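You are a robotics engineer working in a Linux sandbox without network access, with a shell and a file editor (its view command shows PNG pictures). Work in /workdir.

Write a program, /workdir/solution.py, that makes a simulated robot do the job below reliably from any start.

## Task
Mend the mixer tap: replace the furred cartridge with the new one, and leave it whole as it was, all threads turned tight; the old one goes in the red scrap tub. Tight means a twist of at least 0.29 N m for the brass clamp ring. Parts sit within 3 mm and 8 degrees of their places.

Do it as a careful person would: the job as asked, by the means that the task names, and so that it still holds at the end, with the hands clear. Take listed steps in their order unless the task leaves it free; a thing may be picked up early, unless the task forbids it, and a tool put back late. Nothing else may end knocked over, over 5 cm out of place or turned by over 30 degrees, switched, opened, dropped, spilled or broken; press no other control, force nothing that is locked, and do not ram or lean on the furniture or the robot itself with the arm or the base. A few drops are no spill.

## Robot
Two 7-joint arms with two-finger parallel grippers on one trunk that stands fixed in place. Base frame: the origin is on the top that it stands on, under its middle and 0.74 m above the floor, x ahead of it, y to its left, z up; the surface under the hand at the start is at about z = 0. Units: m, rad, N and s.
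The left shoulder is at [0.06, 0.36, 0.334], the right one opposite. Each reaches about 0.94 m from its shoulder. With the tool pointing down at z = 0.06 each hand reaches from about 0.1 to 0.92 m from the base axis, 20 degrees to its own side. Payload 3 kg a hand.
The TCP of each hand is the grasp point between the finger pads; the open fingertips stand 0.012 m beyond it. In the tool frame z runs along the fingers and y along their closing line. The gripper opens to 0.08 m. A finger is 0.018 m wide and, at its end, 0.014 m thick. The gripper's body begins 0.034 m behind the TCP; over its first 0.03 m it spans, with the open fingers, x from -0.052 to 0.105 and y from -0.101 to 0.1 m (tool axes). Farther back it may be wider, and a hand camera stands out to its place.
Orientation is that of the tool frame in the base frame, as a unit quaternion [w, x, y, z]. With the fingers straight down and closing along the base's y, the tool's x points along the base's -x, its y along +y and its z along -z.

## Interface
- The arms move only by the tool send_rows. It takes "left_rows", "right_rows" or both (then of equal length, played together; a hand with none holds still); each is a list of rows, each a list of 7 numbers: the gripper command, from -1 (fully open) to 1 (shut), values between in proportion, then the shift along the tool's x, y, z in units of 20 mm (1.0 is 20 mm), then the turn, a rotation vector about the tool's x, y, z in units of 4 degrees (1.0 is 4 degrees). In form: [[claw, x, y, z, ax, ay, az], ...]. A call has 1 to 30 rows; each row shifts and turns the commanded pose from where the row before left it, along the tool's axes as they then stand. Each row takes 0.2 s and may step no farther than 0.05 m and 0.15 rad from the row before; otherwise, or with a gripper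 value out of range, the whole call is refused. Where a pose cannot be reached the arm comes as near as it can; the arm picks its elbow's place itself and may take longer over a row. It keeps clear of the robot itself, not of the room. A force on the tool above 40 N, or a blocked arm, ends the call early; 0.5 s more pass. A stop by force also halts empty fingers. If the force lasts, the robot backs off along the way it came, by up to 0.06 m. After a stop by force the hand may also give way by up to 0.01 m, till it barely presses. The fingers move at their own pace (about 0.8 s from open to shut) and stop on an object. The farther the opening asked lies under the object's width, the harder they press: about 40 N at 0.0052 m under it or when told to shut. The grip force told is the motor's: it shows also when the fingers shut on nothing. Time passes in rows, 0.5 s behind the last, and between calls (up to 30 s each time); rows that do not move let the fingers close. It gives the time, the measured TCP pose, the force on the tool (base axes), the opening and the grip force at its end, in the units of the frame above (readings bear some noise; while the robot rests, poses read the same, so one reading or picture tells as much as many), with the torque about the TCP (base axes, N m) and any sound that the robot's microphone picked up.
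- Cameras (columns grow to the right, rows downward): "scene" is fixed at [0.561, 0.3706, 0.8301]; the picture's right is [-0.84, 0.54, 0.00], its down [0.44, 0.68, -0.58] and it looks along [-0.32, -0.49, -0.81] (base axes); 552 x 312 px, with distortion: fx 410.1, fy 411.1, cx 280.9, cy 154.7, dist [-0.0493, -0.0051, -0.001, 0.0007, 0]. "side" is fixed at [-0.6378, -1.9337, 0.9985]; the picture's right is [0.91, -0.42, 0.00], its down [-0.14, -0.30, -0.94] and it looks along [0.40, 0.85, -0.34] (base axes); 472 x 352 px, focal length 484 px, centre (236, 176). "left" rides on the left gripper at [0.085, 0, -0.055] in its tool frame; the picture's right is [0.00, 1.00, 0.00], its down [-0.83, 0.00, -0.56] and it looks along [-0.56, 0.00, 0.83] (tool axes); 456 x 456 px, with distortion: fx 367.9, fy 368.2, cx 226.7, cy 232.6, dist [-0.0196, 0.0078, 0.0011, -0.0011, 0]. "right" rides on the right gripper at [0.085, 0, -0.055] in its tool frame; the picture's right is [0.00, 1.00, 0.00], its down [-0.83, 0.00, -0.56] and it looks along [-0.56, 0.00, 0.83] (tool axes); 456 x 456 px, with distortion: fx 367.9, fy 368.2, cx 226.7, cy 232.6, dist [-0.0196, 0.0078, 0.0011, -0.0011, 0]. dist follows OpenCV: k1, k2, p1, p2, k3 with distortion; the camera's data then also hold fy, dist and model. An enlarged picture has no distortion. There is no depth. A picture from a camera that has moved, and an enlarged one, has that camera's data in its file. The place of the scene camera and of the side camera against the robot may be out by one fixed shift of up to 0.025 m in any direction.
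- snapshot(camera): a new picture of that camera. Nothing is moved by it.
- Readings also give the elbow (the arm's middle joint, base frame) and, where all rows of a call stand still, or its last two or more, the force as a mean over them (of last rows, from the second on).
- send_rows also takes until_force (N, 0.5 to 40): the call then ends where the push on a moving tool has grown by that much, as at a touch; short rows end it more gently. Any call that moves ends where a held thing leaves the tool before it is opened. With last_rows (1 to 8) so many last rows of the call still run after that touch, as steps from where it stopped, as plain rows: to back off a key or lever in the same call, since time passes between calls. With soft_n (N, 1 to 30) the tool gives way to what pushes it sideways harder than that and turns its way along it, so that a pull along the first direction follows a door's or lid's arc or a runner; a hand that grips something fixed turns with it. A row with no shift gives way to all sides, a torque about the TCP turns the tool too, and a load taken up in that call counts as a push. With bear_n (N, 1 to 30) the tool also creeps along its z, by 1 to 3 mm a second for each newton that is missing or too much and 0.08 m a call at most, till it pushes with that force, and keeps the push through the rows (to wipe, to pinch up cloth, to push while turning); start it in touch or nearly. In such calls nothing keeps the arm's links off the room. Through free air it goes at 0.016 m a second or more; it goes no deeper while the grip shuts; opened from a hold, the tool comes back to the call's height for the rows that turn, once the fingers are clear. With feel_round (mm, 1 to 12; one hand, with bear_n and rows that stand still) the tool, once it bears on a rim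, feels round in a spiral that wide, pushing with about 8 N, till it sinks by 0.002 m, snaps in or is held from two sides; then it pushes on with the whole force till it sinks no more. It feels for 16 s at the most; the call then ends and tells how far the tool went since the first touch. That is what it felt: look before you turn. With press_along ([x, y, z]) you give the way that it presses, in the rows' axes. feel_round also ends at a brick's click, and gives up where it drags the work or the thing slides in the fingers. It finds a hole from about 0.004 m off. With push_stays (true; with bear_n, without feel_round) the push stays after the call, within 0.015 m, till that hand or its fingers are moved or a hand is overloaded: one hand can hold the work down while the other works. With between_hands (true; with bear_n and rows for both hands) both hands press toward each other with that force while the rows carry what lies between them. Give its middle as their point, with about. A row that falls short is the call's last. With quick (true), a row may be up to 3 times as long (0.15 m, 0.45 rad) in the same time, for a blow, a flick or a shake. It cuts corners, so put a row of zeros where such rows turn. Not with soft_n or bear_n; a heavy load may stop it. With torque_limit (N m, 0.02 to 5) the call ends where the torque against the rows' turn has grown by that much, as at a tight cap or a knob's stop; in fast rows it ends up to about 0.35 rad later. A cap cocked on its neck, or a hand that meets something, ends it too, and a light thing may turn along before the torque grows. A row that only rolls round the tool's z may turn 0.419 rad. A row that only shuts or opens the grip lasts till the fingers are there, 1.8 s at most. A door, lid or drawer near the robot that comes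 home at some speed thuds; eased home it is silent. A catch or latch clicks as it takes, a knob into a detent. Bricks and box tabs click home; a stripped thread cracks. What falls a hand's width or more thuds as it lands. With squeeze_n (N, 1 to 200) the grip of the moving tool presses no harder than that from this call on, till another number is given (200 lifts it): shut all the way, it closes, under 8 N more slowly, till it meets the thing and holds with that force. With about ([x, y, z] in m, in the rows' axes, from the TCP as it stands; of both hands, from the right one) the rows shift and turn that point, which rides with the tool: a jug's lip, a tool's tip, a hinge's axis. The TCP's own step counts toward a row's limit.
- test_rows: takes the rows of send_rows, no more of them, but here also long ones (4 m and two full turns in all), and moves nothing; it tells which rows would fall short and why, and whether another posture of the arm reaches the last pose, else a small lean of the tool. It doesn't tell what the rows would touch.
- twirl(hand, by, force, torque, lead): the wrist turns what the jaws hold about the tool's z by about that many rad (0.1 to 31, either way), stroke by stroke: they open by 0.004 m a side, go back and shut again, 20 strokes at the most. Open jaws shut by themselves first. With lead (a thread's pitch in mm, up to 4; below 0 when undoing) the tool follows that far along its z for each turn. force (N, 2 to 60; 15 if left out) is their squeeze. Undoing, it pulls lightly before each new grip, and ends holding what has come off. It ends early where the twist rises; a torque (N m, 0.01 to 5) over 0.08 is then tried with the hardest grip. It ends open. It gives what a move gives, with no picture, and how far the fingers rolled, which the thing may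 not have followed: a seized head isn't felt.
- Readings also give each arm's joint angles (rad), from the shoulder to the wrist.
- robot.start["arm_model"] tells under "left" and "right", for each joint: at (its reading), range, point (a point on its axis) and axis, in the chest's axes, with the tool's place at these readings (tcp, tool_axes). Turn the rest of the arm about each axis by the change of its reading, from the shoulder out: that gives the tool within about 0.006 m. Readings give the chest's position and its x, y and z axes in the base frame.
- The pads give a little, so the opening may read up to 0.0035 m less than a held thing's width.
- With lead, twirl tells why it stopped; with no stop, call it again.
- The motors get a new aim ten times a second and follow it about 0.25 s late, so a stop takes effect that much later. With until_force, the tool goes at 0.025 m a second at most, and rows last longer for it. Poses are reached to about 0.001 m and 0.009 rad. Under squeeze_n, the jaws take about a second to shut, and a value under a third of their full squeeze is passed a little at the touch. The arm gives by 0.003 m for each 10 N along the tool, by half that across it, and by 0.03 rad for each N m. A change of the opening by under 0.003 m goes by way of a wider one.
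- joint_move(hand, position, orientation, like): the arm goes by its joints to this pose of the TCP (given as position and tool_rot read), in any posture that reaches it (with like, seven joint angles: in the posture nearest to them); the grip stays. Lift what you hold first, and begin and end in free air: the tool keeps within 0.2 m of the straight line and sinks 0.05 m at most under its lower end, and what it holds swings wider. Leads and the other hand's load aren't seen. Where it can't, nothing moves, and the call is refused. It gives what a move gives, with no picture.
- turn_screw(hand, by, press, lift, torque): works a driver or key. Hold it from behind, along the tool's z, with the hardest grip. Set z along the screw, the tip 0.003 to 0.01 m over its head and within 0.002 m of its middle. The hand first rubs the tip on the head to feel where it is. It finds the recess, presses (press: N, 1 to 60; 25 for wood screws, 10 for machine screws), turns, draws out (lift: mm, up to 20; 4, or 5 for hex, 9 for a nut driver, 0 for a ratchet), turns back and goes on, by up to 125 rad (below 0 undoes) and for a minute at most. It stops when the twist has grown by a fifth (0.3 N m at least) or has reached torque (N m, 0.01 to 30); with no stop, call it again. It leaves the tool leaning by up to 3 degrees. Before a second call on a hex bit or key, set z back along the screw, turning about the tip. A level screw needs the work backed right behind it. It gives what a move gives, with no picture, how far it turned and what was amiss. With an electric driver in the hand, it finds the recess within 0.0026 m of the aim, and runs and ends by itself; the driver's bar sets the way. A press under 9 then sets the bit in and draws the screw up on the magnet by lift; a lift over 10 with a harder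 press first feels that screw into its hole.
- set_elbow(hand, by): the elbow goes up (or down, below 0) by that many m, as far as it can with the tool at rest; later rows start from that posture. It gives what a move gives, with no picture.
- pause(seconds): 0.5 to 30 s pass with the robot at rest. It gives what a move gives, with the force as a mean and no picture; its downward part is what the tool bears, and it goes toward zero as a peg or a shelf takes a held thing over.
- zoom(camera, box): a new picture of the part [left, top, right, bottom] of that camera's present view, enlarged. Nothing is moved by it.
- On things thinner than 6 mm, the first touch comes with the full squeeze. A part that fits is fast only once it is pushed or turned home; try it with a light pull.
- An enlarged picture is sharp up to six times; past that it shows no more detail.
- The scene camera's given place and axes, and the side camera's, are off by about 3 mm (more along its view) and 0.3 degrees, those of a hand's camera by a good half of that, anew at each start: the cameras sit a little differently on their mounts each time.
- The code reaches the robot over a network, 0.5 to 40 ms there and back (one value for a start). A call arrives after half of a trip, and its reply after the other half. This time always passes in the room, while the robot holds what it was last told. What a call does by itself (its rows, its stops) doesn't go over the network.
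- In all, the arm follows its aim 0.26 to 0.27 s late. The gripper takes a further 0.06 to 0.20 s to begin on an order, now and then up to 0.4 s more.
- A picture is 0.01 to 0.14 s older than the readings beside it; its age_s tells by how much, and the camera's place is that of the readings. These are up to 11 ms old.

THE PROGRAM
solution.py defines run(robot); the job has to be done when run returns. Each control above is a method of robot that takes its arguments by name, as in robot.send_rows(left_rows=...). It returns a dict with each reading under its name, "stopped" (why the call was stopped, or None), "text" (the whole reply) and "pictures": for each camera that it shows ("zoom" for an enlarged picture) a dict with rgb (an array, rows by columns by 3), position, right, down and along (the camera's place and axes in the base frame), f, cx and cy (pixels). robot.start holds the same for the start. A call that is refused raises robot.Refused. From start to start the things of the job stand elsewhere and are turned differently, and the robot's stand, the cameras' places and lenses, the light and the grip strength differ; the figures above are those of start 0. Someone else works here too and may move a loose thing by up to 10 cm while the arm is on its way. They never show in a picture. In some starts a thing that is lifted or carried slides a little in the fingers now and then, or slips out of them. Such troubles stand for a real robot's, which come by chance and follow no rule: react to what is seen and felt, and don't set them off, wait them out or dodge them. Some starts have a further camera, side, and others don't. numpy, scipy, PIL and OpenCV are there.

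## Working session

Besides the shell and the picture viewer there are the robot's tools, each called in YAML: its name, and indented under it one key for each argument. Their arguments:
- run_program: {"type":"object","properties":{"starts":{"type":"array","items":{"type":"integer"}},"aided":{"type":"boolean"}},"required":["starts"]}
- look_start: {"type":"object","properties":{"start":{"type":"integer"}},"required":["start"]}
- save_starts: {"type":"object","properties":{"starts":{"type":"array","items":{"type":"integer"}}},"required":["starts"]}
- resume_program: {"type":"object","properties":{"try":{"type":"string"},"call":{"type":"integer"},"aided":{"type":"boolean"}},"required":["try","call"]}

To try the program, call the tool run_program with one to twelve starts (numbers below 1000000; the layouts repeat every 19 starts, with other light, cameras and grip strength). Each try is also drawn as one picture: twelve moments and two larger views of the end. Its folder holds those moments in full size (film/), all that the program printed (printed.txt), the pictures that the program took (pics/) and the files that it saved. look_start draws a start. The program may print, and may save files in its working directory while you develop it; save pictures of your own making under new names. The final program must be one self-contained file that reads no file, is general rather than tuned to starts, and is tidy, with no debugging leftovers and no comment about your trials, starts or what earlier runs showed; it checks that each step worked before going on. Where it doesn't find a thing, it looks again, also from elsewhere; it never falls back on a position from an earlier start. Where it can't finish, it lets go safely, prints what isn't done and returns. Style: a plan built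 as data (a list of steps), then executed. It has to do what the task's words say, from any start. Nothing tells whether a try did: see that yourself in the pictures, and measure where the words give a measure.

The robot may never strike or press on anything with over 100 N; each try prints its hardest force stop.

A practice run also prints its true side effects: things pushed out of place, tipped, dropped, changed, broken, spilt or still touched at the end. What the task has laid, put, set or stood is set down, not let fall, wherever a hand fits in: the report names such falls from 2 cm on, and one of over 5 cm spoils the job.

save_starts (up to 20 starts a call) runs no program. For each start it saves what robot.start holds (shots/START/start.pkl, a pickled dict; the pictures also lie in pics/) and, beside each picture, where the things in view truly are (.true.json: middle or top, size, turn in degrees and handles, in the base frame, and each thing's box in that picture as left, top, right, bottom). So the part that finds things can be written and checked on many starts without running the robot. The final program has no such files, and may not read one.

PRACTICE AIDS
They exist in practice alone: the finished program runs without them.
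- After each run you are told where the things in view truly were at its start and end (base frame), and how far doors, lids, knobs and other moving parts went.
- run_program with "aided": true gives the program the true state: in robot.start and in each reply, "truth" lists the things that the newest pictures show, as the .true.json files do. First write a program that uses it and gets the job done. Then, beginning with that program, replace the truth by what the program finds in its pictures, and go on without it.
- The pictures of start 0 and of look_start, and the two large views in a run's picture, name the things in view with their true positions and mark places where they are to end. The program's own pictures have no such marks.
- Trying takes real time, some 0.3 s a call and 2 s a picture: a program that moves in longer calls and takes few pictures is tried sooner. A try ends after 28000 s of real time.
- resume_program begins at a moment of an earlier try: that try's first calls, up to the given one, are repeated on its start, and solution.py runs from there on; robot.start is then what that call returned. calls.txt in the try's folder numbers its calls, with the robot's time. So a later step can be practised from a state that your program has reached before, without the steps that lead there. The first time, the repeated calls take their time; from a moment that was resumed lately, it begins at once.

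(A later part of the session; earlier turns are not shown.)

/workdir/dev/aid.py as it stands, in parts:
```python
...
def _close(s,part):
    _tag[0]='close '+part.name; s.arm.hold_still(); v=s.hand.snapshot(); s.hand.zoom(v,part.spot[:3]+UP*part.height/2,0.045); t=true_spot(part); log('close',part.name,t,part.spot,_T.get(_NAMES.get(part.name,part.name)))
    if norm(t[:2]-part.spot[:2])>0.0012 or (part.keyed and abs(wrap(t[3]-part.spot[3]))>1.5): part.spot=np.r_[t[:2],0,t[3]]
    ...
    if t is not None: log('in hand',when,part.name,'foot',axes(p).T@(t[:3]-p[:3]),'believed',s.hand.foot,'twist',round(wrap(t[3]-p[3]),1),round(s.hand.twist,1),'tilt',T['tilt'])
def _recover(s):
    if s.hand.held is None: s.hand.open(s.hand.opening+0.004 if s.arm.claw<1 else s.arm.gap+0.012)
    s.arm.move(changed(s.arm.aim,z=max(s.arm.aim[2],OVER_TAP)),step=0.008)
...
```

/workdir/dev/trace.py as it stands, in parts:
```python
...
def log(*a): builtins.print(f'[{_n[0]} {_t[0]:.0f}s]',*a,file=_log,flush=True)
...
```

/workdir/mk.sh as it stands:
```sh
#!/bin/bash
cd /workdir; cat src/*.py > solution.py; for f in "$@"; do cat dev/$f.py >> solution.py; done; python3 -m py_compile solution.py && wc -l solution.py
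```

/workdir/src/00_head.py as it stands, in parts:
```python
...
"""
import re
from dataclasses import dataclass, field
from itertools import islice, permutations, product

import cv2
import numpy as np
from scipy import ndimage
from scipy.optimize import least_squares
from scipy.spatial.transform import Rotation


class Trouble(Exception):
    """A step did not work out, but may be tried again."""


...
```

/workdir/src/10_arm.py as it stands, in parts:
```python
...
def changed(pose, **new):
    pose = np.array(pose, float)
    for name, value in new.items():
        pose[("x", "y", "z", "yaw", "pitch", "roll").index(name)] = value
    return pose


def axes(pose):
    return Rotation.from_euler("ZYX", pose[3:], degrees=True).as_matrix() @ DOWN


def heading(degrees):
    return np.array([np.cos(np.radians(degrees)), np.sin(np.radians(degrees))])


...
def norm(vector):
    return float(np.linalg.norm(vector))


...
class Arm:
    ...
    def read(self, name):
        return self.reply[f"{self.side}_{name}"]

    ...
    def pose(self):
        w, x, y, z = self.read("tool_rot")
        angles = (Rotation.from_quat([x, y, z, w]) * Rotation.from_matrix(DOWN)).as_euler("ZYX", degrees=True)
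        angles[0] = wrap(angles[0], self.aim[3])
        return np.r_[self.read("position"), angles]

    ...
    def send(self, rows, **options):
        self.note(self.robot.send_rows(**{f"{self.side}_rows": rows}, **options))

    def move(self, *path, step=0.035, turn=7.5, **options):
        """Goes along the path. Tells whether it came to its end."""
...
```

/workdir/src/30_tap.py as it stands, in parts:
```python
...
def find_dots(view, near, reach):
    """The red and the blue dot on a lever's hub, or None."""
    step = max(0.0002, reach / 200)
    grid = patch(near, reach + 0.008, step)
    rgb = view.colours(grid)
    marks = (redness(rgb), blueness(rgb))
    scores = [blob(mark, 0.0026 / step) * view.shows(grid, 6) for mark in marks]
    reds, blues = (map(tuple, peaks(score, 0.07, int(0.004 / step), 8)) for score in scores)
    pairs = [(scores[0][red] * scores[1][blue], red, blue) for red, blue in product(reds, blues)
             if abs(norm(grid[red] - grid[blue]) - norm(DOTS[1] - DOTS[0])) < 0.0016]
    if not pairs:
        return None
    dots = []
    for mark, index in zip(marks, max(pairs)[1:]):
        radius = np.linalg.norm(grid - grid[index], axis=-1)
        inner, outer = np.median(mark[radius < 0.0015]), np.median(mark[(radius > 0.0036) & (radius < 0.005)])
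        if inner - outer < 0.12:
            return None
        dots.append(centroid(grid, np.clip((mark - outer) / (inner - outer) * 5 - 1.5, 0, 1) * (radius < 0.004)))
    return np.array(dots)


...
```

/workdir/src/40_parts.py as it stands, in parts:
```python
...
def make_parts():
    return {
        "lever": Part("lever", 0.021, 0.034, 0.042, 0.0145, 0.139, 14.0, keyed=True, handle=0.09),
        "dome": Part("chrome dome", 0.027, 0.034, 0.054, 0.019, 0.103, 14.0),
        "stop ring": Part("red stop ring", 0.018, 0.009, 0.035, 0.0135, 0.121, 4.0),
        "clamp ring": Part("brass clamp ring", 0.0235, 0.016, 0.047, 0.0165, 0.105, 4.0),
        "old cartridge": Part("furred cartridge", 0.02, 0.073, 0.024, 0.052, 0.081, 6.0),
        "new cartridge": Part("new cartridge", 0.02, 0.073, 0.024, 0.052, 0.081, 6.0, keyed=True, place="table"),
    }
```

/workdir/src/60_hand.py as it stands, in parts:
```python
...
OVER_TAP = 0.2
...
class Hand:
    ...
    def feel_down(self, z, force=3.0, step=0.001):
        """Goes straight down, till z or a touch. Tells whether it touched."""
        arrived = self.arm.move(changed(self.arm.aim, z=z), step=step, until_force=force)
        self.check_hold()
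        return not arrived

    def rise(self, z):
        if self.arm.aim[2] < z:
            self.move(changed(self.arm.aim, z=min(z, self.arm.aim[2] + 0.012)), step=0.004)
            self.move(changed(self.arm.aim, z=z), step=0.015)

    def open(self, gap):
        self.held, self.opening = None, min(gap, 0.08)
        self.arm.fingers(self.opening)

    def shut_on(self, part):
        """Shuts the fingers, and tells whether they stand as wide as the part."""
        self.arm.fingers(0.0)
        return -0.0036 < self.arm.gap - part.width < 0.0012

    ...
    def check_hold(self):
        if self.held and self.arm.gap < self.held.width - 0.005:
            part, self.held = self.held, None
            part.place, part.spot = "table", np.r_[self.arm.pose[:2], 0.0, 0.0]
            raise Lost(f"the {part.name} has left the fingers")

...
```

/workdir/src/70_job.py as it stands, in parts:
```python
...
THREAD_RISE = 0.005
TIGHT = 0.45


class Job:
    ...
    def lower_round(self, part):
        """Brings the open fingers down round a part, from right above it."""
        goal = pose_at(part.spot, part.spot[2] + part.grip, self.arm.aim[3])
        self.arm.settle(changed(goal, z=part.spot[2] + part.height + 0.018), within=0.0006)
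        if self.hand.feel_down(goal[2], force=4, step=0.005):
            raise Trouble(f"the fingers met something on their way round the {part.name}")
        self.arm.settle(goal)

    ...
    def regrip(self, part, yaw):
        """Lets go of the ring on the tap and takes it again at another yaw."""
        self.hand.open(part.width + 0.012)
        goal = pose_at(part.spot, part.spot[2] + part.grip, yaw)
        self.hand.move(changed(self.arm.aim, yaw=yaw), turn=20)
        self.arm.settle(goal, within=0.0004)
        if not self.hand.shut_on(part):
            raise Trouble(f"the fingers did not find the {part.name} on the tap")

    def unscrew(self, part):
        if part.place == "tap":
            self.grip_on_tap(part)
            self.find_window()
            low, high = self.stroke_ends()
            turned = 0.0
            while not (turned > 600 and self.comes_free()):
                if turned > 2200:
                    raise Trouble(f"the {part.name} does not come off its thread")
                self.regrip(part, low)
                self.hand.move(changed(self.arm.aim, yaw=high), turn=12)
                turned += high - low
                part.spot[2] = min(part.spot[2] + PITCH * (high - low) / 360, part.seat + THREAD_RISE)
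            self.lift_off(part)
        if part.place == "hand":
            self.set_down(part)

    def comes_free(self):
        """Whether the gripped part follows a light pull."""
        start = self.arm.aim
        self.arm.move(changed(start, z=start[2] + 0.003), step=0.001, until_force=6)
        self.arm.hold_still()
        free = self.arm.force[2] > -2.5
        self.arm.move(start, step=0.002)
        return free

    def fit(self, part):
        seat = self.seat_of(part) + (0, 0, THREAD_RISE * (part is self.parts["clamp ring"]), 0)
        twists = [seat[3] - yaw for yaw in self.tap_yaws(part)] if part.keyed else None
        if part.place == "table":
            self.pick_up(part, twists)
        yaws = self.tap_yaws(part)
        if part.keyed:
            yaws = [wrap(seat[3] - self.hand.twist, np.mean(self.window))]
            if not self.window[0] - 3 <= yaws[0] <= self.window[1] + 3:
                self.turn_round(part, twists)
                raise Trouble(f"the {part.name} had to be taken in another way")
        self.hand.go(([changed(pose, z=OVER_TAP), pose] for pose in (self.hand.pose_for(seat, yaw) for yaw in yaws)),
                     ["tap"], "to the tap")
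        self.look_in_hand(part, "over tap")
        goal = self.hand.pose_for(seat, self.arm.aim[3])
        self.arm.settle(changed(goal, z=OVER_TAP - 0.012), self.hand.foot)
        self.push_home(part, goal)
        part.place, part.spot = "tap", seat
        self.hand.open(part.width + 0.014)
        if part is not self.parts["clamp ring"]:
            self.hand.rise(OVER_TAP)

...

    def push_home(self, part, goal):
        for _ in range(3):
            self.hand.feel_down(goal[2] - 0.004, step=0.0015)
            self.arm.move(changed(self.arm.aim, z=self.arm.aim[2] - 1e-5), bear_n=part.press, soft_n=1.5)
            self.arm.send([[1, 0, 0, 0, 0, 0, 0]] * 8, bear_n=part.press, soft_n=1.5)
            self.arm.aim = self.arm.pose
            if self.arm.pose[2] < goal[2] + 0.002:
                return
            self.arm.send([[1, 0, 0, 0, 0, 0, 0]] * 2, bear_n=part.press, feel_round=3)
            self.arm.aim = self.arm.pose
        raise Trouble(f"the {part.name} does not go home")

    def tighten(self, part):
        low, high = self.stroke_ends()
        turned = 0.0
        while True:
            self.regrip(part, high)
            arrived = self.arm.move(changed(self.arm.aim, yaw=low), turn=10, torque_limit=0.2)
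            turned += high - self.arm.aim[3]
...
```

```bash
cd /workdir && wc -l src/*.py && grep -n "unscrew" -A42 runs/015_start4/log.txt | cut -c1-215 | head -60
```

```text
   23 src/00_head.py
  214 src/10_arm.py
   92 src/20_view.py
  130 src/30_tap.py
   39 src/40_parts.py
  104 src/50_room.py
  158 src/60_hand.py
  331 src/70_job.py
   42 src/90_plan.py
 1133 total
140:[154 141s] ## unscrew the brass clamp ring
141-[155 142s]      send 1 {'squeeze_n': 200} [0.1805 0.04   0.0588] [-29.5   0.    0. ] F [0.07, 0.25, 0.11] T 0.02 gap 0.0668    
142-[157 146s]      send 14  [ 0.009  -0.2012  0.199 ] [-95.4   0.6   0.2] F [0.0, 0.5, -0.5] T 0.01 gap 0.0668   q[ 0.5  0.6  1.3  2.1 -0.8  1.   0.5] 
143-[158 148s]      send 7  [ 0.0097 -0.1995  0.1382] [-95.2  -0.   -0.2] F [-0.7, 0.2, -0.2] T 0.0 gap 0.0668   q[ 0.6  0.7  1.1  2.1 -0.9  0.9  0.6] 
144-[159 149s]      send 1  [ 0.0091 -0.2004  0.1382] [-95.2  -0.   -0.2] F [-0.7, 0.2, 0.6] T 0.0 gap 0.0668    
145-[160 150s]      send 1  [ 0.0098 -0.2011  0.1395] [-95.2  -0.   -0.2] F [0.3, 0.4, 0.4] T 0.01 gap 0.0668    
146-[161 150s]      send 1  [ 0.0105 -0.1999  0.1384] [-95.2  -0.   -0.2] F [0.1, 0.1, 0.2] T -0.01 gap 0.0668    
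147-[162 151s]      send 1  [ 0.01   -0.2009  0.1396] [-95.2  -0.   -0.2] F [0.2, 0.0, 0.4] T 0.03 gap 0.0668    
148-[163 152s]      send 1  [ 0.0101 -0.2012  0.1384] [-95.2  -0.   -0.2] F [0.5, -0.4, 0.0] T 0.0 gap 0.0668    
149-[164 153s]      send 4 {'until_force': 4} [ 0.0091 -0.2001  0.1198] [-95.2  -0.   -0.2] F [-1.1, -0.6, -0.3] T 0.0 gap 0.0668    
150-[165 154s]      send 1  [ 0.01   -0.2007  0.1211] [-95.2  -0.   -0.2] F [0.3, -0.4, -0.6] T 0.01 gap 0.0668    
151-[166 155s]      send 1  [ 0.0092 -0.2     0.121 ] [-95.2  -0.   -0.2] F [0.0, 0.2, -0.2] T -0.04 gap 0.0668    
152-[167 155s]      send 1  [ 0.0107 -0.1999  0.1223] [-95.2  -0.   -0.2] F [-0.4, -0.9, 0.4] T 0.01 gap 0.0668    
153-[168 156s]      send 1  [ 0.0092 -0.1999  0.121 ] [-95.2  -0.   -0.2] F [-0.5, 1.0, 0.2] T 0.0 gap 0.0668    
154-[169 157s]      send 1  [ 0.01   -0.2007  0.121 ] [-95.2  -0.   -0.2] F [0.1, 0.2, 0.2] T -0.03 gap 0.0668    
155-[170 158s]      send 1 {'squeeze_n': 200} [ 0.0099 -0.2007  0.1209] [-95.1  -0.   -0.2] F [-0.21, 0.19, 0.3] T -0.04 gap 0.0477    
156-[171 158s]    test: fall short: row 11, 12, 13, 14, 15, 16, 17, 18, 19, 20, 21, 22, 23, 24, 25, 26, 27, 28, 29 (row 11: the arm would meet the other a
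157-[172 158s]    test: fall short: row 19, 20, 21, 22, 23, 24, 25, 26, 27, 28, 29 (row 19: the arm would meet the other arm; short by 0.0 m and 0.087 rad
158-[173 160s]      send 1 {'squeeze_n': 200} [ 0.0099 -0.2007  0.1209] [-95.1  -0.   -0.2] F [0.1, 0.04, 0.03] T -0.02 gap 0.059    
159-[174 161s]      send 3  [ 0.0095 -0.2008  0.121 ] [-137.3    0.    -0.1] F [0.7, 0.3, -0.2] T -0.02 gap 0.059    
160-[175 162s]      send 1  [ 0.0096 -0.2008  0.1209] [-136.9    0.    -0.1] F [-0.1, 0.1, -0.6] T 0.01 gap 0.059    
161-[176 162s]      send 1  [ 0.0103 -0.1998  0.122 ] [-136.9    0.    -0.1] F [-0.6, -0.9, 0.1] T -0.01 gap 0.059    
162-[177 163s]      send 1  [ 0.0087 -0.1995  0.1207] [-136.9    0.    -0.1] F [0.2, -1.1, -0.5] T -0.03 gap 0.059    
163-[178 164s]      send 1  [ 0.0101 -0.201   0.1211] [-136.9    0.    -0.1] F [0.5, -0.7, 0.2] T -0.01 gap 0.059    
164-[179 165s]      send 1  [ 0.01   -0.201   0.1211] [-136.9    0.    -0.1] F [0.7, 0.6, 0.5] T 0.01 gap 0.059    
165-[180 166s]      send 1 {'squeeze_n': 200} [ 0.0096 -0.2006  0.1211] [-136.9    0.    -0.1] F [0.19, 0.04, 0.05] T -0.01 gap 0.0484    
166-[180 166s] ##   the fingers did not find the brass clamp ring on the tap
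167-[181 168s]      send 1 {'squeeze_n': 200} [ 0.0097 -0.2007  0.1211] [-136.9    0.    -0.1] F [-0.32, -0.09, 0.19] T -0.04 gap 0.0602    
168-[182 170s]      send 10  [ 0.0105 -0.201   0.1968] [-136.9    0.    -0.1] F [0.5, -0.4, 0.5] T 0.0 gap 0.0602   q[ 0.4  0.8  1.3  2.1 -0.9  1.  -0.2] 
169-[183 171s]      send 1 {'squeeze_n': 200} [ 0.0105 -0.201   0.1967] [-136.9    0.    -0.1] F [0.13, 0.04, 0.09] T -0.02 gap 0.0674    
170-[184 171s]    test: fall short: row 2, 3, 4, 5, 6, 7, 8, 9, 10 (row 2: the arm would meet the other arm; short by 0.003 m and 0.087 rad; another postu
171-[185 171s]    test: fall short: row 2, 3, 4, 5, 6, 7, 8, 9, 10, 11, 12, 13, 14, 15, 16, 17, 18 (row 2: the arm would meet the other arm; short by 0.06
172-[187 177s]      send 27  [ 0.0077 -0.1993  0.1991] [-95.3   0.    0.2] F [-0.4, 0.0, 0.1] T -0.02 gap 0.0674   q[ 0.5  0.6  1.2  2.1 -0.7  0.9  0.5] 
173-[188 179s]      send 7  [ 0.0095 -0.2006  0.1377] [-95.4  -0.1   0.2] F [-0.1, -0.2, 1.2] T 0.02 gap 0.0674   q[ 0.6  0.7  1.1  2.1 -0.8  0.8  0.5] 
174-[189 180s]      send 4 {'until_force': 4} [ 0.0098 -0.2015  0.1196] [-95.4  -0.1   0.1] F [-0.6, 0.1, 0.3] T 0.01 gap 0.0674    
175-[190 181s]      send 1  [ 0.0095 -0.2     0.1205] [-95.4  -0.2   0.2] F [0.9, 0.4, 0.3] T 0.03 gap 0.0674    
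176-[191 182s]      send 1  [ 0.0107 -0.2006  0.1216] [-95.4  -0.1   0.2] F [0.0, -0.4, -0.8] T -0.01 gap 0.0674    
177-[192 183s]      send 1  [ 0.0096 -0.1999  0.1214] [-95.4  -0.1   0.2] F [-0.3, 1.2, 0.2] T 0.01 gap 0.0674    
178-[193 183s]      send 1  [ 0.0093 -0.2008  0.1214] [-95.4  -0.1   0.2] F [0.8, -0.3, -0.1] T -0.02 gap 0.0674    
179-[194 184s]      send 1  [ 0.0096 -0.2001  0.1214] [-95.4  -0.1   0.2] F [-0.4, -0.2, 0.8] T 0.03 gap 0.0674    
180-[195 186s]      send 1 {'squeeze_n': 200} [ 0.0099 -0.2002  0.1215] [-95.3  -0.1   0.3] F [0.06, -0.19, -0.11] T -0.01 gap 0.0478    
181-[196 186s]    test: fall short: row 11, 12, 13, 14, 15, 16, 17, 18, 19, 20, 21, 22, 23, 24, 25, 26, 27, 28, 29 (row 11: the arm would meet the other a
182-[197 186s]    test: fall short: row 20, 21, 22, 23, 24, 25, 26, 27, 28, 29 (row 20: the arm would meet the other arm; short by 0.0 m and 0.087 rad; an
--
255:[268 267s] ## Not done: unscrew the brass clamp ring; put the furred cartridge in the scrap tub; fit the new cartridge; set the brass clamp ring on its thread; tighten the brass clamp ring; fit the red stop ring
```

```bash
cd /workdir && grep -n "does not come off" -B16 -A3 runs/015_start0/log.txt | cut -c1-230; grep -n "set the brass" -A52 runs/015_start0/log.txt | cut -c1-330 | tail -30
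```

```text
117-[135 174s]      send 1 {'squeeze_n': 200} [0.34   0.0001 0.121 ] [23.   0.1 -0.1] F [-0.26, 0.06, 1.1] T 0.0 gap 0.0591    
118-[136 176s]      send 8  [0.3392 0.0005 0.121 ] [-127.5    0.3   -0. ] F [0.6, 0.4, -0.4] T 0.0 gap 0.0591   q[-0.4  0.4  1.2  2.5 -0.7  0.6 -0.8] 
119-[137 177s]      send 1  [0.3402 0.     0.122 ] [-127.     0.2   -0.1] F [0.5, -0.2, 0.2] T 0.02 gap 0.0591    
120-[138 178s]      send 1  [ 0.3401 -0.0001  0.1232] [-127.     0.2   -0.1] F [-0.2, -0.7, -0.6] T 0.0 gap 0.0591    
121-[139 179s]      send 1 {'squeeze_n': 200} [ 0.3399 -0.0002  0.1232] [-127.    -0.1   -0.1] F [0.04, 0.14, 0.78] T 0.02 gap 0.047    
122-[140 182s]      send 13  [0.3401 0.0001 0.1237] [23.   0.  -0.1] F [-0.7, -0.5, 0.6] T 0.06 gap 0.047   q[ 0.1  0.2  0.7  2.5 -0.3  0.5  1.5] 
123-[141 184s]      send 1 {'squeeze_n': 200} [0.3401 0.0001 0.1236] [23.   0.  -0.1] F [-0.18, -0.26, 0.35] T -0.03 gap 0.0589    
124-[142 186s]      send 8  [0.3396 0.0002 0.1233] [-127.2    0.3   -0. ] F [0.5, 0.9, 0.7] T -0.02 gap 0.0589   q[-0.4  0.4  1.2  2.5 -0.7  0.6 -0.8] 
125-[143 186s]      send 1  [0.3397 0.0003 0.1232] [-126.8    0.2   -0.2] F [-0.6, 0.4, -0.2] T 0.01 gap 0.0589    
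126-[144 188s]      send 1 {'squeeze_n': 200} [0.34   0.     0.1234] [-126.8    0.1    0.1] F [0.15, -0.2, 0.13] T 0.01 gap 0.0468    
127-[145 191s]      send 13  [0.34  0.    0.124] [23.4  0.1 -0.1] F [3.2, -0.2, 0.8] T -0.06 gap 0.0468   q[ 0.2  0.2  0.7  2.5 -0.2  0.5  1.5] 
128-[146 192s]      send 3 {'until_force': 6} [0.34  0.    0.124] [23.4  0.1 -0.1] F [-0.8, 0.2, -0.1] T 0.01 gap 0.0468 STOP stopped in row 3 (left hand): the force on the tool changed by as much as was asked; the commanded pose 
129-[147 193s]      send 2  [0.34  0.    0.124] [23.   0.1 -0.1] F [-0.28, -0.44, -0.3] T 0.06 gap 0.0468    
130-[148 194s]      send 1  [0.34  0.    0.124] [22.5  0.1 -0.1] F [2.6, -2.0, -0.2] T -0.01 gap 0.0468    
131-[149 196s]      send 10 {'until_force': 25} [0.34  0.    0.124] [22.5  0.1 -0.1] F [0.7, -1.4, -0.3] T 0.0 gap 0.0468 STOP stopped in row 6 (left hand): the force on the tool changed by as much as was asked; the commanded pose
132-[150 197s]      send 1 {'until_force': 3.0} [0.34  0.    0.124] [22.5  0.1 -0.1] F [0.1, -1.0, 0.3] T 0.0 gap 0.0468    
133:[150 197s] ##   the brass clamp ring does not come off
134-[151 198s]      send 1 {'squeeze_n': 200} [ 0.3399 -0.0002  0.1248] [22.5 -0.1  0.1] F [0.05, 0.0, 0.31] T -0.01 gap 0.0591    
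135-[152 201s]      send 10  [0.3395 0.0005 0.2012] [22.5 -0.1 -0. ] F [0.5, -0.4, 0.0] T 0.0 gap 0.0591   q[ 0.1 -0.1  0.8  2.5  0.1  0.7  1.2] 
136-[153 202s]      send 1 {'squeeze_n': 200} [0.3395 0.0005 0.2011] [22.5 -0.1 -0. ] F [0.03, 0.02, -0.12] T -0.03 gap 0.0671    
278-[305 398s] in hand over tap brass clamp ring foot [ 0.0008 -0.      0.0188] believed [ 0.     -0.      0.0165] twist -149.9 157.0 tilt 0
279-[306 399s]      send 2  [ 0.3412 -0.0001  0.1888] [-52.1  -0.1   0.1] F [1.0, -0.3, -0.9] T -0.01 gap 0.0466    
280-[307 400s]      send 1  [ 0.3397 -0.0004  0.1877] [-52.1  -0.1   0.1] F [0.0, -0.2, 0.0] T 0.01 gap 0.0466    
281-[308 400s]      send 1  [0.3394 0.0009 0.1877] [-52.1  -0.1   0.1] F [0.3, -0.4, 0.3] T -0.01 gap 0.0466    
282-[309 401s]      send 1  [ 0.3395 -0.0005  0.1884] [-52.1  -0.1   0.1] F [0.5, 0.2, -0.4] T 0.0 gap 0.0466    
283-[310 402s]      send 1  [ 0.3397 -0.0004  0.1884] [-52.1  -0.1   0.1] F [-0.3, -0.9, 0.0] T 0.01 gap 0.0466    
284-[311 402s]      send 1  [0.34   0.0003 0.1873] [-52.1  -0.1   0.1] F [-0.9, 0.6, 0.0] T 0.0 gap 0.0466    
285-[312 409s]      send 30 {'until_force': 3.0} [0.3407 0.0005 0.1424] [-52.   -0.1   0.1] F [1.4, -0.5, 1.0] T 0.01 gap 0.0466    
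286-[313 412s]      send 14 {'until_force': 3.0} [ 0.3403 -0.0004  0.1285] [-52.1  -0.1   0.1] F [2.1, -5.6, -8.3] T 0.05 gap 0.0467 STOP stopped in row 10 (left hand): the force on the tool changed by as much as was asked; the commanded pose now lies on the row's line, as far along as the tool go   
287-[314 412s]      send 1 {'bear_n': 4.0, 'soft_n': 1.5} [ 0.3403 -0.0004  0.1285] [-52.2  -0.2  -0.1] F [-2.4, 4.3, 8.2] T -0.05 gap 0.0467    
288-[315 415s]      send 8 {'bear_n': 4.0, 'soft_n': 1.5} [ 0.3403 -0.0003  0.1285] [-52.2  -0.2  -0.2] F [0.39, 0.27, 3.06] T -0.03 gap 0.0467    
289-[316 432s]      send 2 {'bear_n': 4.0, 'feel_round': 3} [0.3386 0.0003 0.1288] [-56.3  -0.4   6.1] F [0.34, -0.64, 3.05] T 0.01 gap 0.0468    time: 432.3 left_position: [0.3386, 0.0003, 0.1288] left_tool_rot: [0.028, 0.471, 0.88, 0.045] left_ft_force: [2.5, -4.7, 4.0] left_mean force: [0.34, -0.64, 3.05] left_wrist_torque: [
290-[317 433s]      send 5 {'until_force': 3.0} [0.3386 0.0003 0.1289] [-56.3  -0.5   6.1] F [2.1, -5.0, 0.0] T 0.01 gap 0.0468 STOP stopped in row 2 (left hand): the force on the tool changed by as much as was asked; the commanded pose now lies on the row's line, as far along as the tool got   
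291-[318 434s]      send 1 {'bear_n': 4.0, 'soft_n': 1.5} [0.3386 0.0003 0.1288] [-56.3  -0.4   6.1] F [1.4, -4.1, 2.2] T 0.03 gap 0.0468    
292-[319 436s]      send 8 {'bear_n': 4.0, 'soft_n': 1.5} [0.3386 0.0001 0.1288] [-56.2  -0.3   6.2] F [0.0, 0.29, 3.32] T -0.01 gap 0.0468    
293-[320 453s]      send 2 {'bear_n': 4.0, 'feel_round': 3} [0.3387 0.0005 0.1287] [-57.2  -0.    5.2] F [0.16, -1.2, 2.68] T 0.04 gap 0.0468    time: 453.2 left_position: [0.3387, 0.0005, 0.1287] left_tool_rot: [0.022, 0.478, 0.877, 0.04] left_ft_force: [-2.4, -1.2, 3.4] left_mean force: [0.16, -1.2, 2.68] left_wrist_torque: [-
294-[321 454s]      send 5 {'until_force': 3.0} [0.3386 0.0005 0.1288] [-57.2   0.1   5.3] F [-0.6, 0.8, 1.5] T -0.02 gap 0.0468 STOP stopped in row 2 (left hand): the force on the tool changed by as much as was asked; the commanded pose now lies on the row's line, as far along as the tool got   
295-[322 455s]      send 1 {'bear_n': 4.0, 'soft_n': 1.5} [0.3385 0.0005 0.1288] [-57.1  -0.1   5.3] F [2.2, -0.6, 3.3] T 0.0 gap 0.0468    
296-[323 457s]      send 8 {'bear_n': 4.0, 'soft_n': 1.5} [0.3387 0.0006 0.1287] [-57.2  -0.1   5.1] F [-1.1, -0.87, 3.32] T -0.02 gap 0.0468    
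297-[324 462s]      send 2 {'bear_n': 4.0, 'feel_round': 3} [0.3389 0.0003 0.1287] [-57.4  -0.1   4.8] F [-1.42, -1.11, 3.74] T 0.01 gap 0.0468 STOP stopped in row 2 (left hand): it sank and bears again, or is held from two sides; the commanded pose is now the measured one   time: 461.9 left_position: [0.3389, 0.0003, 0.1287] le
298-[324 462s] ##   the brass clamp ring does not go home
299-[325 464s]      send 9  [0.3393 0.0004 0.2001] [-57.4  -0.1   4.8] F [-0.9, 0.2, 0.7] T 0.0 gap 0.0468   q[-0.9  0.2  1.9  2.5 -0.4  0.7  0.3] 
300-[327 465s]      send 1  [0.3401 0.0012 0.1995] [-52.3   0.1  -0.3] F [0.5, -0.1, -0.3] T 0.01 gap 0.0466    
301-[328 466s]      send 2  [0.34   0.001  0.1996] [-52.3   0.2  -0.2] F [-0.09, -0.11, -0.47] T 0.05 gap 0.0466    
302-[329 466s] in hand over tap brass clamp ring foot [-0.0015  0.0002  0.0186] believed [ 0.     -0.      0.0165] twist -148.7 157.0 tilt 2
303-[330 467s]      send 2  [0.3396 0.0008 0.1876] [-52.5   0.1  -0.2] F [-0.7, -0.1, -0.8] T -0.02 gap 0.0466    
304-[331 468s]      send 1  [0.3397 0.001  0.1883] [-52.3   0.2  -0.2] F [0.3, -0.7, -0.6] T 0.05 gap 0.0466    
305-[332 469s]      send 1  [ 0.3402 -0.0012  0.188 ] [-52.3   0.2  -0.2] F [0.7, 0.2, 0.2] T -0.01 gap 0.0466    
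306-[333 469s]      send 1  [0.34   0.0005 0.1879] [-52.4  -0.1  -0.1] F [0.2, -0.2, -1.4] T -0.02 gap 0.0466    
307-[334 470s]      send 1  [0.3402 0.0006 0.1879] [-52.3   0.   -0.3] F [-0.3, 0.4, 0.7] T 0.0 gap 0.0466    
```

```bash
cd /workdir && grep -h "in hand\|\] find\|\] close\|##" runs/015_start0/log.txt runs/015_start4/log.txt | cut -c1-175 | grep -v "did not find"; grep -n "fit the new" -A32 runs/015_start0/log.txt | cut -c1-180 | tail -12
```

```text
[0 0s] ## move the other arm out of the way
[1 3s] ## find the tap, the tub and the new cartridge
[9 13s] ## measure the tap
[29 32s] ## take off the lever
[47 56s] in hand over table lever foot [-0.0001 -0.      0.0151] believed [0.0005 0.     0.0159] twist -178.1 -177.8 tilt 0
[53 65s] ## take off the chrome dome
[72 89s] in hand over table chrome dome foot [-0.0007  0.0003  0.0179] believed [-0.0008  0.      0.0189] twist -127.7 -127.8 tilt 0
[78 98s] ## take off the red stop ring
[94 121s] in hand over table red stop ring foot [-0.0002  0.      0.0133] believed [0.     0.     0.0141] twist -127.7 -128.0 tilt 0
[100 129s] ## unscrew the brass clamp ring
[150 197s] ##   the brass clamp ring does not come off
[208 278s] in hand over table brass clamp ring foot [0.0007 0.0004 0.0174] believed [ 0.0003 -0.      0.0169] twist -150.1 157.0 tilt 1
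[214 287s] ## put the furred cartridge in the scrap tub
[233 310s] in hand over table furred cartridge foot [ 0.0006 -0.001   0.055 ] believed [-0.     -0.      0.0517] twist -124.6 -127.8 tilt 0
[238 317s] ## fit the new cartridge
[243 322s] find new cartridge [ 0.245 -0.167  0.    62.   ] [ 0.245 -0.167  0.    62.   ] {'name': 'new cartridge', 'centre': [0.245, -0.167, 0.036], 'size': [0.035, 0.038, 0.
[248 327s] close new cartridge [ 0.245 -0.167  0.    62.   ] [ 0.245 -0.167  0.    62.   ] {'name': 'new cartridge', 'centre': [0.245, -0.167, 0.036], 'size': [0.035, 0.038, 0
[259 338s] in hand gripped new cartridge foot [-0.0012 -0.0009  0.0518] believed [-0.0001 -0.      0.0518] twist -127.6 -127.6 tilt 0
[265 346s] in hand over tap new cartridge foot [-0.0008 -0.001   0.0518] believed [-0.0001 -0.      0.0518] twist -128.6 -127.6 tilt 0
[278 368s] ## set the brass clamp ring on its thread
[283 374s] find brass clamp ring [   0.519    0.361    0.    -150.   ] [  0.5191   0.3609   0.     157.0697] {'name': 'brass clamp ring', 'centre': [0.519, 0.361, 0.008], 'siz
[289 381s] close brass clamp ring [   0.519    0.361    0.    -150.   ] [  0.5191   0.3609   0.     157.0697] {'name': 'brass clamp ring', 'centre': [0.519, 0.361, 0.008], 'si
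[299 390s] in hand gripped brass clamp ring foot [ 0.0001 -0.0002  0.0165] believed [ 0.     -0.      0.0165] twist -150.1 157.0 tilt 0
[305 398s] in hand over tap brass clamp ring foot [ 0.0008 -0.      0.0188] believed [ 0.     -0.      0.0165] twist -149.9 157.0 tilt 0
[324 462s] ##   the brass clamp ring does not go home
[329 466s] in hand over tap brass clamp ring foot [-0.0015  0.0002  0.0186] believed [ 0.     -0.      0.0165] twist -148.7 157.0 tilt 2
[344 492s] ## tighten the brass clamp ring
[397 562s] ## Not done: tighten the brass clamp ring; fit the red stop ring; fit the chrome dome; fit the lever; take the hand away
[0 0s] ## move the other arm out of the way
[1 2s] ## find the tap, the tub and the new cartridge
[8 12s] ## measure the tap
[42 34s] ## take off the lever
[88 66s] in hand over table lever foot [-0.0007  0.0003  0.0145] believed [-0.0008 -0.      0.0139] twist 14.6 15.1 tilt 0
[94 75s] ## take off the chrome dome
[119 101s] in hand over table chrome dome foot [0.     0.0001 0.0187] believed [-0.0002 -0.      0.0187] twist 95.5 95.4 tilt 0
[125 110s] ## take off the red stop ring
[148 133s] in hand over table red stop ring foot [ 0.0003 -0.0002  0.0125] believed [ 0.0001 -0.      0.0134] twist 81.5 95.4 tilt 0
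[154 141s] ## unscrew the brass clamp ring
[268 267s] ## Not done: unscrew the brass clamp ring; put the furred cartridge in the scrap tub; fit the new cartridge; set the brass clamp ring on its thread; tighten the bra
238-[261 341s]      send 3  [ 0.2458 -0.1677  0.1021] [-170.4    0.1    0. ] F [0.2, 0.0, -0.4] T -0.01 gap 0.0229    
239-[263 345s]      send 19  [0.3415 0.0009 0.1998] [-52.9  -0.3  -0. ] F [-0.3, -0.1, -0.3] T 0.0 gap 0.0229   q[ 0.3 -0.1  0.6  2.5  0.1  0.7 -0.1] 
240-[264 346s]      send 2  [0.3412 0.0004 0.1998] [-52.4  -0.3  -0. ] F [0.01, 0.05, -0.62] T -0.01 gap 0.0229    
241-[265 346s] in hand over tap new cartridge foot [-0.0008 -0.001   0.0518] believed [-0.0001 -0.      0.0518] twist -128.6 -127.6 tilt 0
242-[266 347s]      send 2  [ 0.3405 -0.0006  0.1883] [-52.5  -0.4   0. ] F [-0.3, 0.2, -0.3] T 0.03 gap 0.0229    
243-[267 348s]      send 1  [0.3402 0.0009 0.1884] [-52.4  -0.3  -0. ] F [0.1, 0.0, -1.1] T 0.02 gap 0.0229    
244-[268 349s]      send 1  [0.3395 0.0002 0.188 ] [-52.5  -0.3  -0. ] F [-0.7, 0.1, -1.0] T -0.03 gap 0.0229    
245-[269 352s]      send 30 {'until_force': 3.0} [0.3391 0.0003 0.1664] [-52.5  -0.3  -0. ] F [1.1, -0.3, -0.2] T -0.01 gap 0.0229 STOP stopped in row 17 (left hand): the force on 
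246-[270 353s]      send 1 {'bear_n': 6.0, 'soft_n': 1.5} [0.3396 0.0011 0.1641] [-52.5  -0.3  -0. ] F [0.1, 0.0, 0.0] T 0.03 gap 0.0229    
247-[271 355s]      send 8 {'bear_n': 6.0, 'soft_n': 1.5} [0.3392 0.0009 0.1467] [-52.5  -0.3  -0. ] F [0.09, -0.16, -0.44] T 0.01 gap 0.0229    
248-[272 360s]      send 2 {'bear_n': 6.0, 'feel_round': 3} [0.3381 0.0018 0.1329] [-52.3  -0.8  -0.1] F [-0.59, 0.28, 3.61] T 0.0 gap 0.0229 STOP stopped in row 2 (left hand): it 
249-[273 362s]      send 3 {'until_force': 3.0} [0.3382 0.0019 0.1328] [-52.3  -0.7  -0.1] F [0.8, -0.1, 0.6] T -0.02 gap 0.0229 STOP stopped in row 2 (left hand): the force on the
```

```bash
cd /workdir && python3 - <<'E'
import re
def sub(f,a,b,cnt=1):
    s=open(f).read(); assert a in s,(f,a); open(f,'w').write(s.replace(a,b,cnt))
def subdef(f,name,new):
    s=open(f).read(); m=re.search(r'^( *)def '+name+r'\(.*?(?=^\1(?:def |@|# ---)|^\S|\Z)',s,re.S|re.M) if True else None
    i=m.start(); ind=m.group(1)
    m2=re.compile(r'\n\n+(?='+ind+r'(?:def |@|# ---|class )|\S)|\n*\Z').search(s,i)
    open(f,'w').write(s[:i]+new.strip('\n')+s[m2.start():])
open('dev/ed.py','w').write('''import re
def sub(f,a,b,cnt=1):
    f='/workdir/src/'+f+'.py'; s=open(f).read(); assert a in s,(f,a); open(f,'w').write(s.replace(a,b,cnt))
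def subdef(f,name,new):
    f='/workdir/src/'+f+'.py'; s=open(f).read(); m=re.search(r'^( *)def '+name+r'\\(',s,re.M); assert m,(f,name)
    i=m.start(); ind=m.group(1)
    m2=re.compile(r'\\n\\n+(?='+ind+r'(?:def |@|# ---|class )|\\S)|\\n*\\Z').search(s,i)
    new=new.strip('\\n')
    open(f,'w').write(s[:i]+new+s[m2.start():] if new else s[:i]+s[m2.end():])
''')
E
python3 - <<'E'
import sys; sys.path.insert(0,'/workdir/dev'); from ed import *
subdef('10_arm','settle','''
    def settle(self, goal, within=0.0008):
        """Goes to a pose nearby, and corrects it by its reading."""
        self.move(goal, step=0.01)
        for _ in range(4):
            miss = goal - self.pose
            if norm(miss[:2]) < within and abs(miss[2]) < 0.001 and norm(miss[3:]) < 0.8:
                break
            self.aim = goal - 0.8 * miss
            self.move(goal)
        self.aim = goal.copy()
''')
sub('40_parts','0.0235, 0.016, 0.047,','0.024, 0.016, 0.048,')
sub('60_hand','< 0.0012','< 0.0015')
sub('70_job',', within=0.0006)',', within=0.0012)')
sub('70_job','self.arm.settle(goal, within=0.0004)','self.arm.settle(goal)')
sub('70_job','self.arm.settle(changed(goal, z=OVER_TAP - 0.012), self.hand.foot)\n        self.push_home(part, goal)','self.push_home(part, goal)')
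subdef('70_job','comes_free','''
    def comes_free(self):
        """Whether the gripped part follows a light pull."""
        start = self.arm.pose[2]
        self.arm.move(changed(self.arm.aim, z=self.arm.aim[2] + 0.005), step=0.001, until_force=8)
        return self.arm.pose[2] > start + 0.003
''')
subdef('70_job','push_home','''
    def push_home(self, part, goal):
        """Lowers the held part onto its seat. Where it catches, it is lifted and tried a little to the side."""
        z = OVER_TAP - 0.012
        for shift, turn in SEARCH:
            self.arm.settle(changed(goal, z=z) + (*shift, 0, turn * part.keyed, 0, 0), within=0.0006)
            while True:
                self.hand.feel_down(goal[2] - 0.004, step=0.0015)
                caught = self.arm.pose[2]
                self.hand.bear(part.press if caught < goal[2] + 0.012 else 5.0)
                if self.arm.pose[2] < goal[2] + 0.0018:
                    return
                if self.arm.pose[2] > caught - 0.001:
                    break
            z = self.arm.pose[2] + 0.003
            self.hand.move(changed(self.arm.aim, z=z))
        raise Trouble(f"the {part.name} does not go home")
''')
sub('70_job','TIGHT = 0.45\n','''TIGHT = 0.45
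SEARCH = [((0, 0), 0), ((0, 0), 4), ((0, 0), -4)] + [(0.0016 * heading(a), 0) for a in (0, 180, 60, 240, 120, 300)]
''')
sub('60_hand','''    def rise(self, z):''','''    def bear(self, force):
        """Presses down for a moment, giving way to the sides."""
        self.arm.hold_still(7, bear_n=force, soft_n=1.5)
        self.arm.aim = self.arm.pose
        self.check_hold()

    def rise(self, z):''')
subdef('10_arm','hold_still','''
    def hold_still(self, rows=2, **options):
        self.send([[self.claw, 0, 0, 0, 0, 0, 0]] * rows, **options)
''')
s=open('/workdir/dev/aid.py').read()
s=s.replace("def _recover","""    if t is not None and when!='gripped':
        f=axes(p).T@(t[:3]-p[:3])
        if norm(f-s.hand.foot)>0.0018: s.hand.foot=f*(1,0,1); log('SLID')
def _recover""")
open('/workdir/dev/aid.py','w').write(s)
E
./mk.sh trace aid
```

```text
1201 solution.py
```

run_program:
  starts: [1,2,3,4,5,6,7,8]
  aided: true

```text
start 1: the program crashed; ended at 812 s after 826 calls; force stops 0; side effects: mixer lever is still touched; picture: runs/016_start1/film.png
truly, at the start (base frame, m): new cartridge middle [0.236, 0.018, 0.036], turned -62.0 degrees; chrome dome middle [0.06, -0.2, 0.12], turned 90.0 degrees; mixer lever middle [0.093, -0.2, 0.155], turned 90.0 degrees; red scrap tub top [0.345, -0.04, 0.004], turned -84.0 degrees
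truly, at the end (base frame, m): new cartridge middle [0.061, -0.2, 0.117], turned 90.0 degrees; chrome dome middle [0.06, -0.2, 0.12], turned 90.0 degrees; mixer lever middle [0.327, -0.24, 0.068], turned 53.0 degrees; furred cartridge middle [0.343, -0.041, 0.04], turned 125.0 degrees; red scrap tub top [0.345, -0.04, 0.004], turned -84.0 degrees; red scrap tub middle [0.345, -0.04, 0.02], turned 96.0 degrees
  no way to a viewpoint
  the arm was stopped (out of reach)
Traceback (most recent call last):
  File "solution.py", line 1182, in run
    try: _run(_Robot(robot))
         ~~~~^^^^^^^^^^^^^^^
  File "solution.py", line 1136, in run
    if not carry_out(job, action, part):
           ~~~~~~~~~^^^^^^^^^^^^^^^^^^^
  File "solution.py", line 1124, in carry_out
    action(job, job.parts[part]) if part else action(job)
    ~~~~~~^^^^^^^^^^^^^^^^^^^^^^
  File "solution.py", line 1024, in fit
    self.turn_round(part, twists)
    ~~~~~~~~~~~~~~~^^^^^^^^^^^^^^
  File "solution.py", line 1042, in turn_round
    pose = self.hand.go(islice(self.free_spots(part, yaws), 60), purpose="to a free place")[-1]
           ~~~~~~~~~~~~^^^^^^^^^^^^^^^^^^^^^^^^^^^^^^^^^^^^^^^^^^^^^^^^^^^^^^^^^^^^^^^^^^^^
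  File "solution.py", line 676, in go
    choices = list(choices)
  File "solution.py", line 943, in free_spots
    for yaw in (yaws(place) if yaws else self.hand.yaws(place)[:9:4]):
                ~~~~^^^^^^^
  File "solution.py", line 1038, in yaws
    best = self.arm.natural_yaw(place) + twists[0] - self.hand.twist
                                         ~~~~~~^^^
IndexError: list index out of range

start 2: the program ran to its end; ended at 782 s after 770 calls; force stops 0; side effects: none; picture: runs/016_start2/film.png
truly, at the start (base frame, m): new cartridge middle [0.136, -0.012, 0.036], turned -124.0 degrees; chrome dome middle [0.01, -0.15, 0.12], turned 90.0 degrees; mixer lever middle [0.043, -0.15, 0.155], turned 90.0 degrees; red scrap tub top [0.295, 0.01, 0.004], turned -84.0 degrees
truly, at the end (base frame, m): new cartridge middle [0.012, -0.15, 0.117], turned 90.0 degrees; red stop ring middle [0.01, -0.15, 0.126], turned 100.0 degrees; chrome dome middle [0.01, -0.15, 0.12], turned 118.0 degrees; mixer lever middle [0.043, -0.15, 0.155], turned 90.0 degrees; furred cartridge middle [0.296, 0.015, 0.04], turned 131.0 degrees; red scrap tub top [0.295, 0.01, 0.004], turned -84.0 degrees; leaflet middle [-0.231, -0.23, 0.133], turned 76.0 degrees; red scrap tub middle [0.295, 0.01, 0.02], turned 96.0 degrees
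  the arm was stopped (out of reach)
The tap is mended.

start 3: the program ran to its end; ended at 998 s after 961 calls; force stops 0; side effects: none; picture: runs/016_start3/film.png
truly, at the start (base frame, m): new cartridge middle [0.389, -0.232, 0.036], turned -69.0 degrees; chrome dome middle [0.34, 0.0, 0.12], turned -90.0 degrees; mixer lever middle [0.306, 0.0, 0.155], turned -90.0 degrees; red scrap tub top [0.055, -0.16, 0.004], turned 96.0 degrees; leaflet middle [0.579, 0.107, 0.133], turned -102.0 degrees
truly, at the end (base frame, m): new cartridge middle [0.339, 0.0, 0.117], turned -91.0 degrees; chrome dome middle [0.34, 0.0, 0.12], turned -90.0 degrees; mixer lever middle [0.307, 0.0, 0.155], turned -89.0 degrees; red scrap tub top [0.055, -0.16, 0.004], turned 96.0 degrees; leaflet middle [0.579, 0.107, 0.133], turned -102.0 degrees; red scrap tub middle [0.055, -0.16, 0.02], turned -84.0 degrees
  nothing bears the brass clamp ring
The tap is mended.

start 4: the program ran to its end; ended at 298 s after 311 calls; force stops 0; side effects: mixer cartridge is still touched; picture: runs/016_start4/film.png
truly, at the start (base frame, m): new cartridge middle [0.123, -0.122, 0.036], turned 133.0 degrees; chrome dome middle [0.01, -0.2, 0.12], turned 90.0 degrees; mixer lever middle [0.044, -0.2, 0.155], turned 90.0 degrees; red scrap tub top [0.295, -0.04, 0.004], turned -84.0 degrees; red scrap tub middle [0.295, -0.04, 0.02], turned 96.0 degrees
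truly, at the end (base frame, m): new cartridge middle [0.241, -0.1, 0.304], turned 157.0 degrees; red stop ring middle [0.199, 0.061, 0.005], turned 140.0 degrees; brass clamp ring middle [0.3, 0.1, 0.008], turned 98.0 degrees; chrome dome middle [0.161, -0.02, 0.017], turned 109.0 degrees; mixer lever middle [0.287, -0.239, 0.017], turned 54.0 degrees; furred cartridge middle [0.295, -0.04, 0.04], turned 126.0 degrees; red scrap tub top [0.295, -0.04, 0.004], turned -84.0 degrees; red scrap tub middle [0.295, -0.04, 0.02], turned 96.0 degrees
  no way to the tap
  no way to the tap
  no way to the tap
  no way to the tap
  no way to the tap
Not done: fit the new cartridge; set the brass clamp ring on its thread; tighten the brass clamp ring; fit the red stop ring; fit the chrome dome; fit the lever; take the hand away

start 5: the program ran to its end; ended at 628 s after 501 calls; force stops 0; side effects: none; picture: runs/016_start5/film.png
truly, at the start (base frame, m): new cartridge middle [0.241, -0.013, 0.036], turned -158.0 degrees; chrome dome middle [0.34, 0.1, 0.12], turned -90.0 degrees; mixer lever middle [0.306, 0.1, 0.155], turned -90.0 degrees; red scrap tub top [0.239, -0.173, 0.004], turned -169.0 degrees; leaflet middle [0.523, 0.119, 0.133], turned -89.0 degrees
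truly, at the end (base frame, m): new cartridge middle [0.339, 0.1, 0.117], turned -89.0 degrees; chrome dome middle [0.34, 0.1, 0.121], turned -93.0 degrees; mixer lever middle [0.306, 0.1, 0.155], turned -90.0 degrees; furred cartridge middle [0.238, -0.171, 0.04], turned -119.0 degrees; red scrap tub top [0.239, -0.173, 0.004], turned -169.0 degrees; leaflet middle [0.523, 0.119, 0.133], turned -89.0 degrees; red scrap tub middle [0.239, -0.173, 0.02], turned 11.0 degrees; little body lotion bottle middle [0.36, -1.12, 0.036], turned -90.0 degrees
  nothing bears the brass clamp ring
The tap is mended.

start 6: the program ran to its end; ended at 80 s after 91 calls; force stops 0; side effects: none; picture: runs/016_start6/film.png
truly, at the start (base frame, m): new cartridge middle [0.162, 0.054, 0.036], turned 84.0 degrees; chrome dome middle [0.06, -0.2, 0.12], turned 90.0 degrees; mixer lever middle [0.094, -0.2, 0.155], turned 90.0 degrees; red scrap tub top [0.345, -0.04, 0.004], turned -84.0 degrees; red scrap tub middle [0.345, -0.04, 0.02], turned 96.0 degrees
truly, at the end (base frame, m): new cartridge middle [0.162, 0.054, 0.036], turned 84.0 degrees; chrome dome middle [0.06, -0.2, 0.12], turned 90.0 degrees; mixer lever middle [0.094, -0.2, 0.155], turned 90.0 degrees; red scrap tub top [0.345, -0.04, 0.004], turned -84.0 degrees; red scrap tub middle [0.345, -0.04, 0.02], turned 96.0 degrees
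  no way to a viewpoint
  no way to a viewpoint
  no way to a viewpoint
  no way to a viewpoint
  no way to a viewpoint
Not done: find the tap, the tub and the new cartridge; measure the tap; take off the lever; take off the chrome dome; take off the red stop ring; unscrew the brass clamp ring; put the furred cartridge in the scrap tub; fit the new cartridge; set the brass clamp ring on its thread; tighten the brass clamp ring; fit the red stop ring; fit the chrome dome; fit the lever; take the hand away

start 7: the program ran to its end; ended at 303 s after 230 calls; force stops 0; side effects: none; picture: runs/016_start7/film.png
truly, at the start (base frame, m): new cartridge middle [0.209, -0.041, 0.036], turned 81.0 degrees; chrome dome middle [0.34, 0.0, 0.12], turned -90.0 degrees; mixer lever middle [0.306, 0.0, 0.155], turned -90.0 degrees; red scrap tub top [0.055, -0.16, 0.004], turned 96.0 degrees; leaflet middle [0.54, -0.044, 0.133], turned -107.0 degrees
truly, at the end (base frame, m): new cartridge middle [0.209, -0.041, 0.036], turned 81.0 degrees; red stop ring middle [0.261, -0.22, 0.005], turned -109.0 degrees; brass clamp ring middle [0.462, 0.259, 0.008], turned -14.0 degrees; chrome dome middle [0.42, 0.16, 0.017], turned -67.0 degrees; mixer lever middle [0.309, -0.148, 0.017], turned -110.0 degrees; furred cartridge middle [0.056, -0.159, 0.04], turned -128.0 degrees; red scrap tub top [0.055, -0.16, 0.004], turned 96.0 degrees; red scrap tub middle [0.055, -0.16, 0.02], turned -84.0 degrees; leaflet middle [0.54, -0.044, 0.133], turned -107.0 degrees
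  nothing bears the brass clamp ring
  no way to the new cartridge
  no way to the new cartridge
  no way to the new cartridge
  no way to the new cartridge
  no way to the new cartridge
Not done: fit the new cartridge; set the brass clamp ring on its thread; tighten the brass clamp ring; fit the red stop ring; fit the chrome dome; fit the lever; take the hand away

start 8: the program ran to its end; ended at 1028 s after 1065 calls; force stops 0; side effects: none; picture: runs/016_start8/film.png
truly, at the start (base frame, m): new cartridge middle [0.123, -0.042, 0.036], turned -95.0 degrees; chrome dome middle [0.01, -0.15, 0.12], turned 90.0 degrees; mixer lever middle [0.043, -0.15, 0.155], turned 90.0 degrees; red scrap tub top [0.295, 0.01, 0.004], turned -84.0 degrees; red scrap tub middle [0.295, 0.01, 0.02], turned 96.0 degrees
truly, at the end (base frame, m): new cartridge middle [0.012, -0.149, 0.117], turned 90.0 degrees; chrome dome middle [0.01, -0.15, 0.12], turned 70.0 degrees; mixer lever middle [0.043, -0.15, 0.155], turned 90.0 degrees; furred cartridge middle [0.296, 0.011, 0.04], turned 130.0 degrees; red scrap tub top [0.295, 0.01, 0.004], turned -84.0 degrees; leaflet middle [-0.262, -0.186, 0.133], turned 93.0 degrees; red scrap tub middle [0.295, 0.01, 0.02], turned 96.0 degrees
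  the new cartridge had to be taken in another way
  the arm was stopped (out of reach)
  the fingers did not find the chrome dome on the table
The tap is mended.
```

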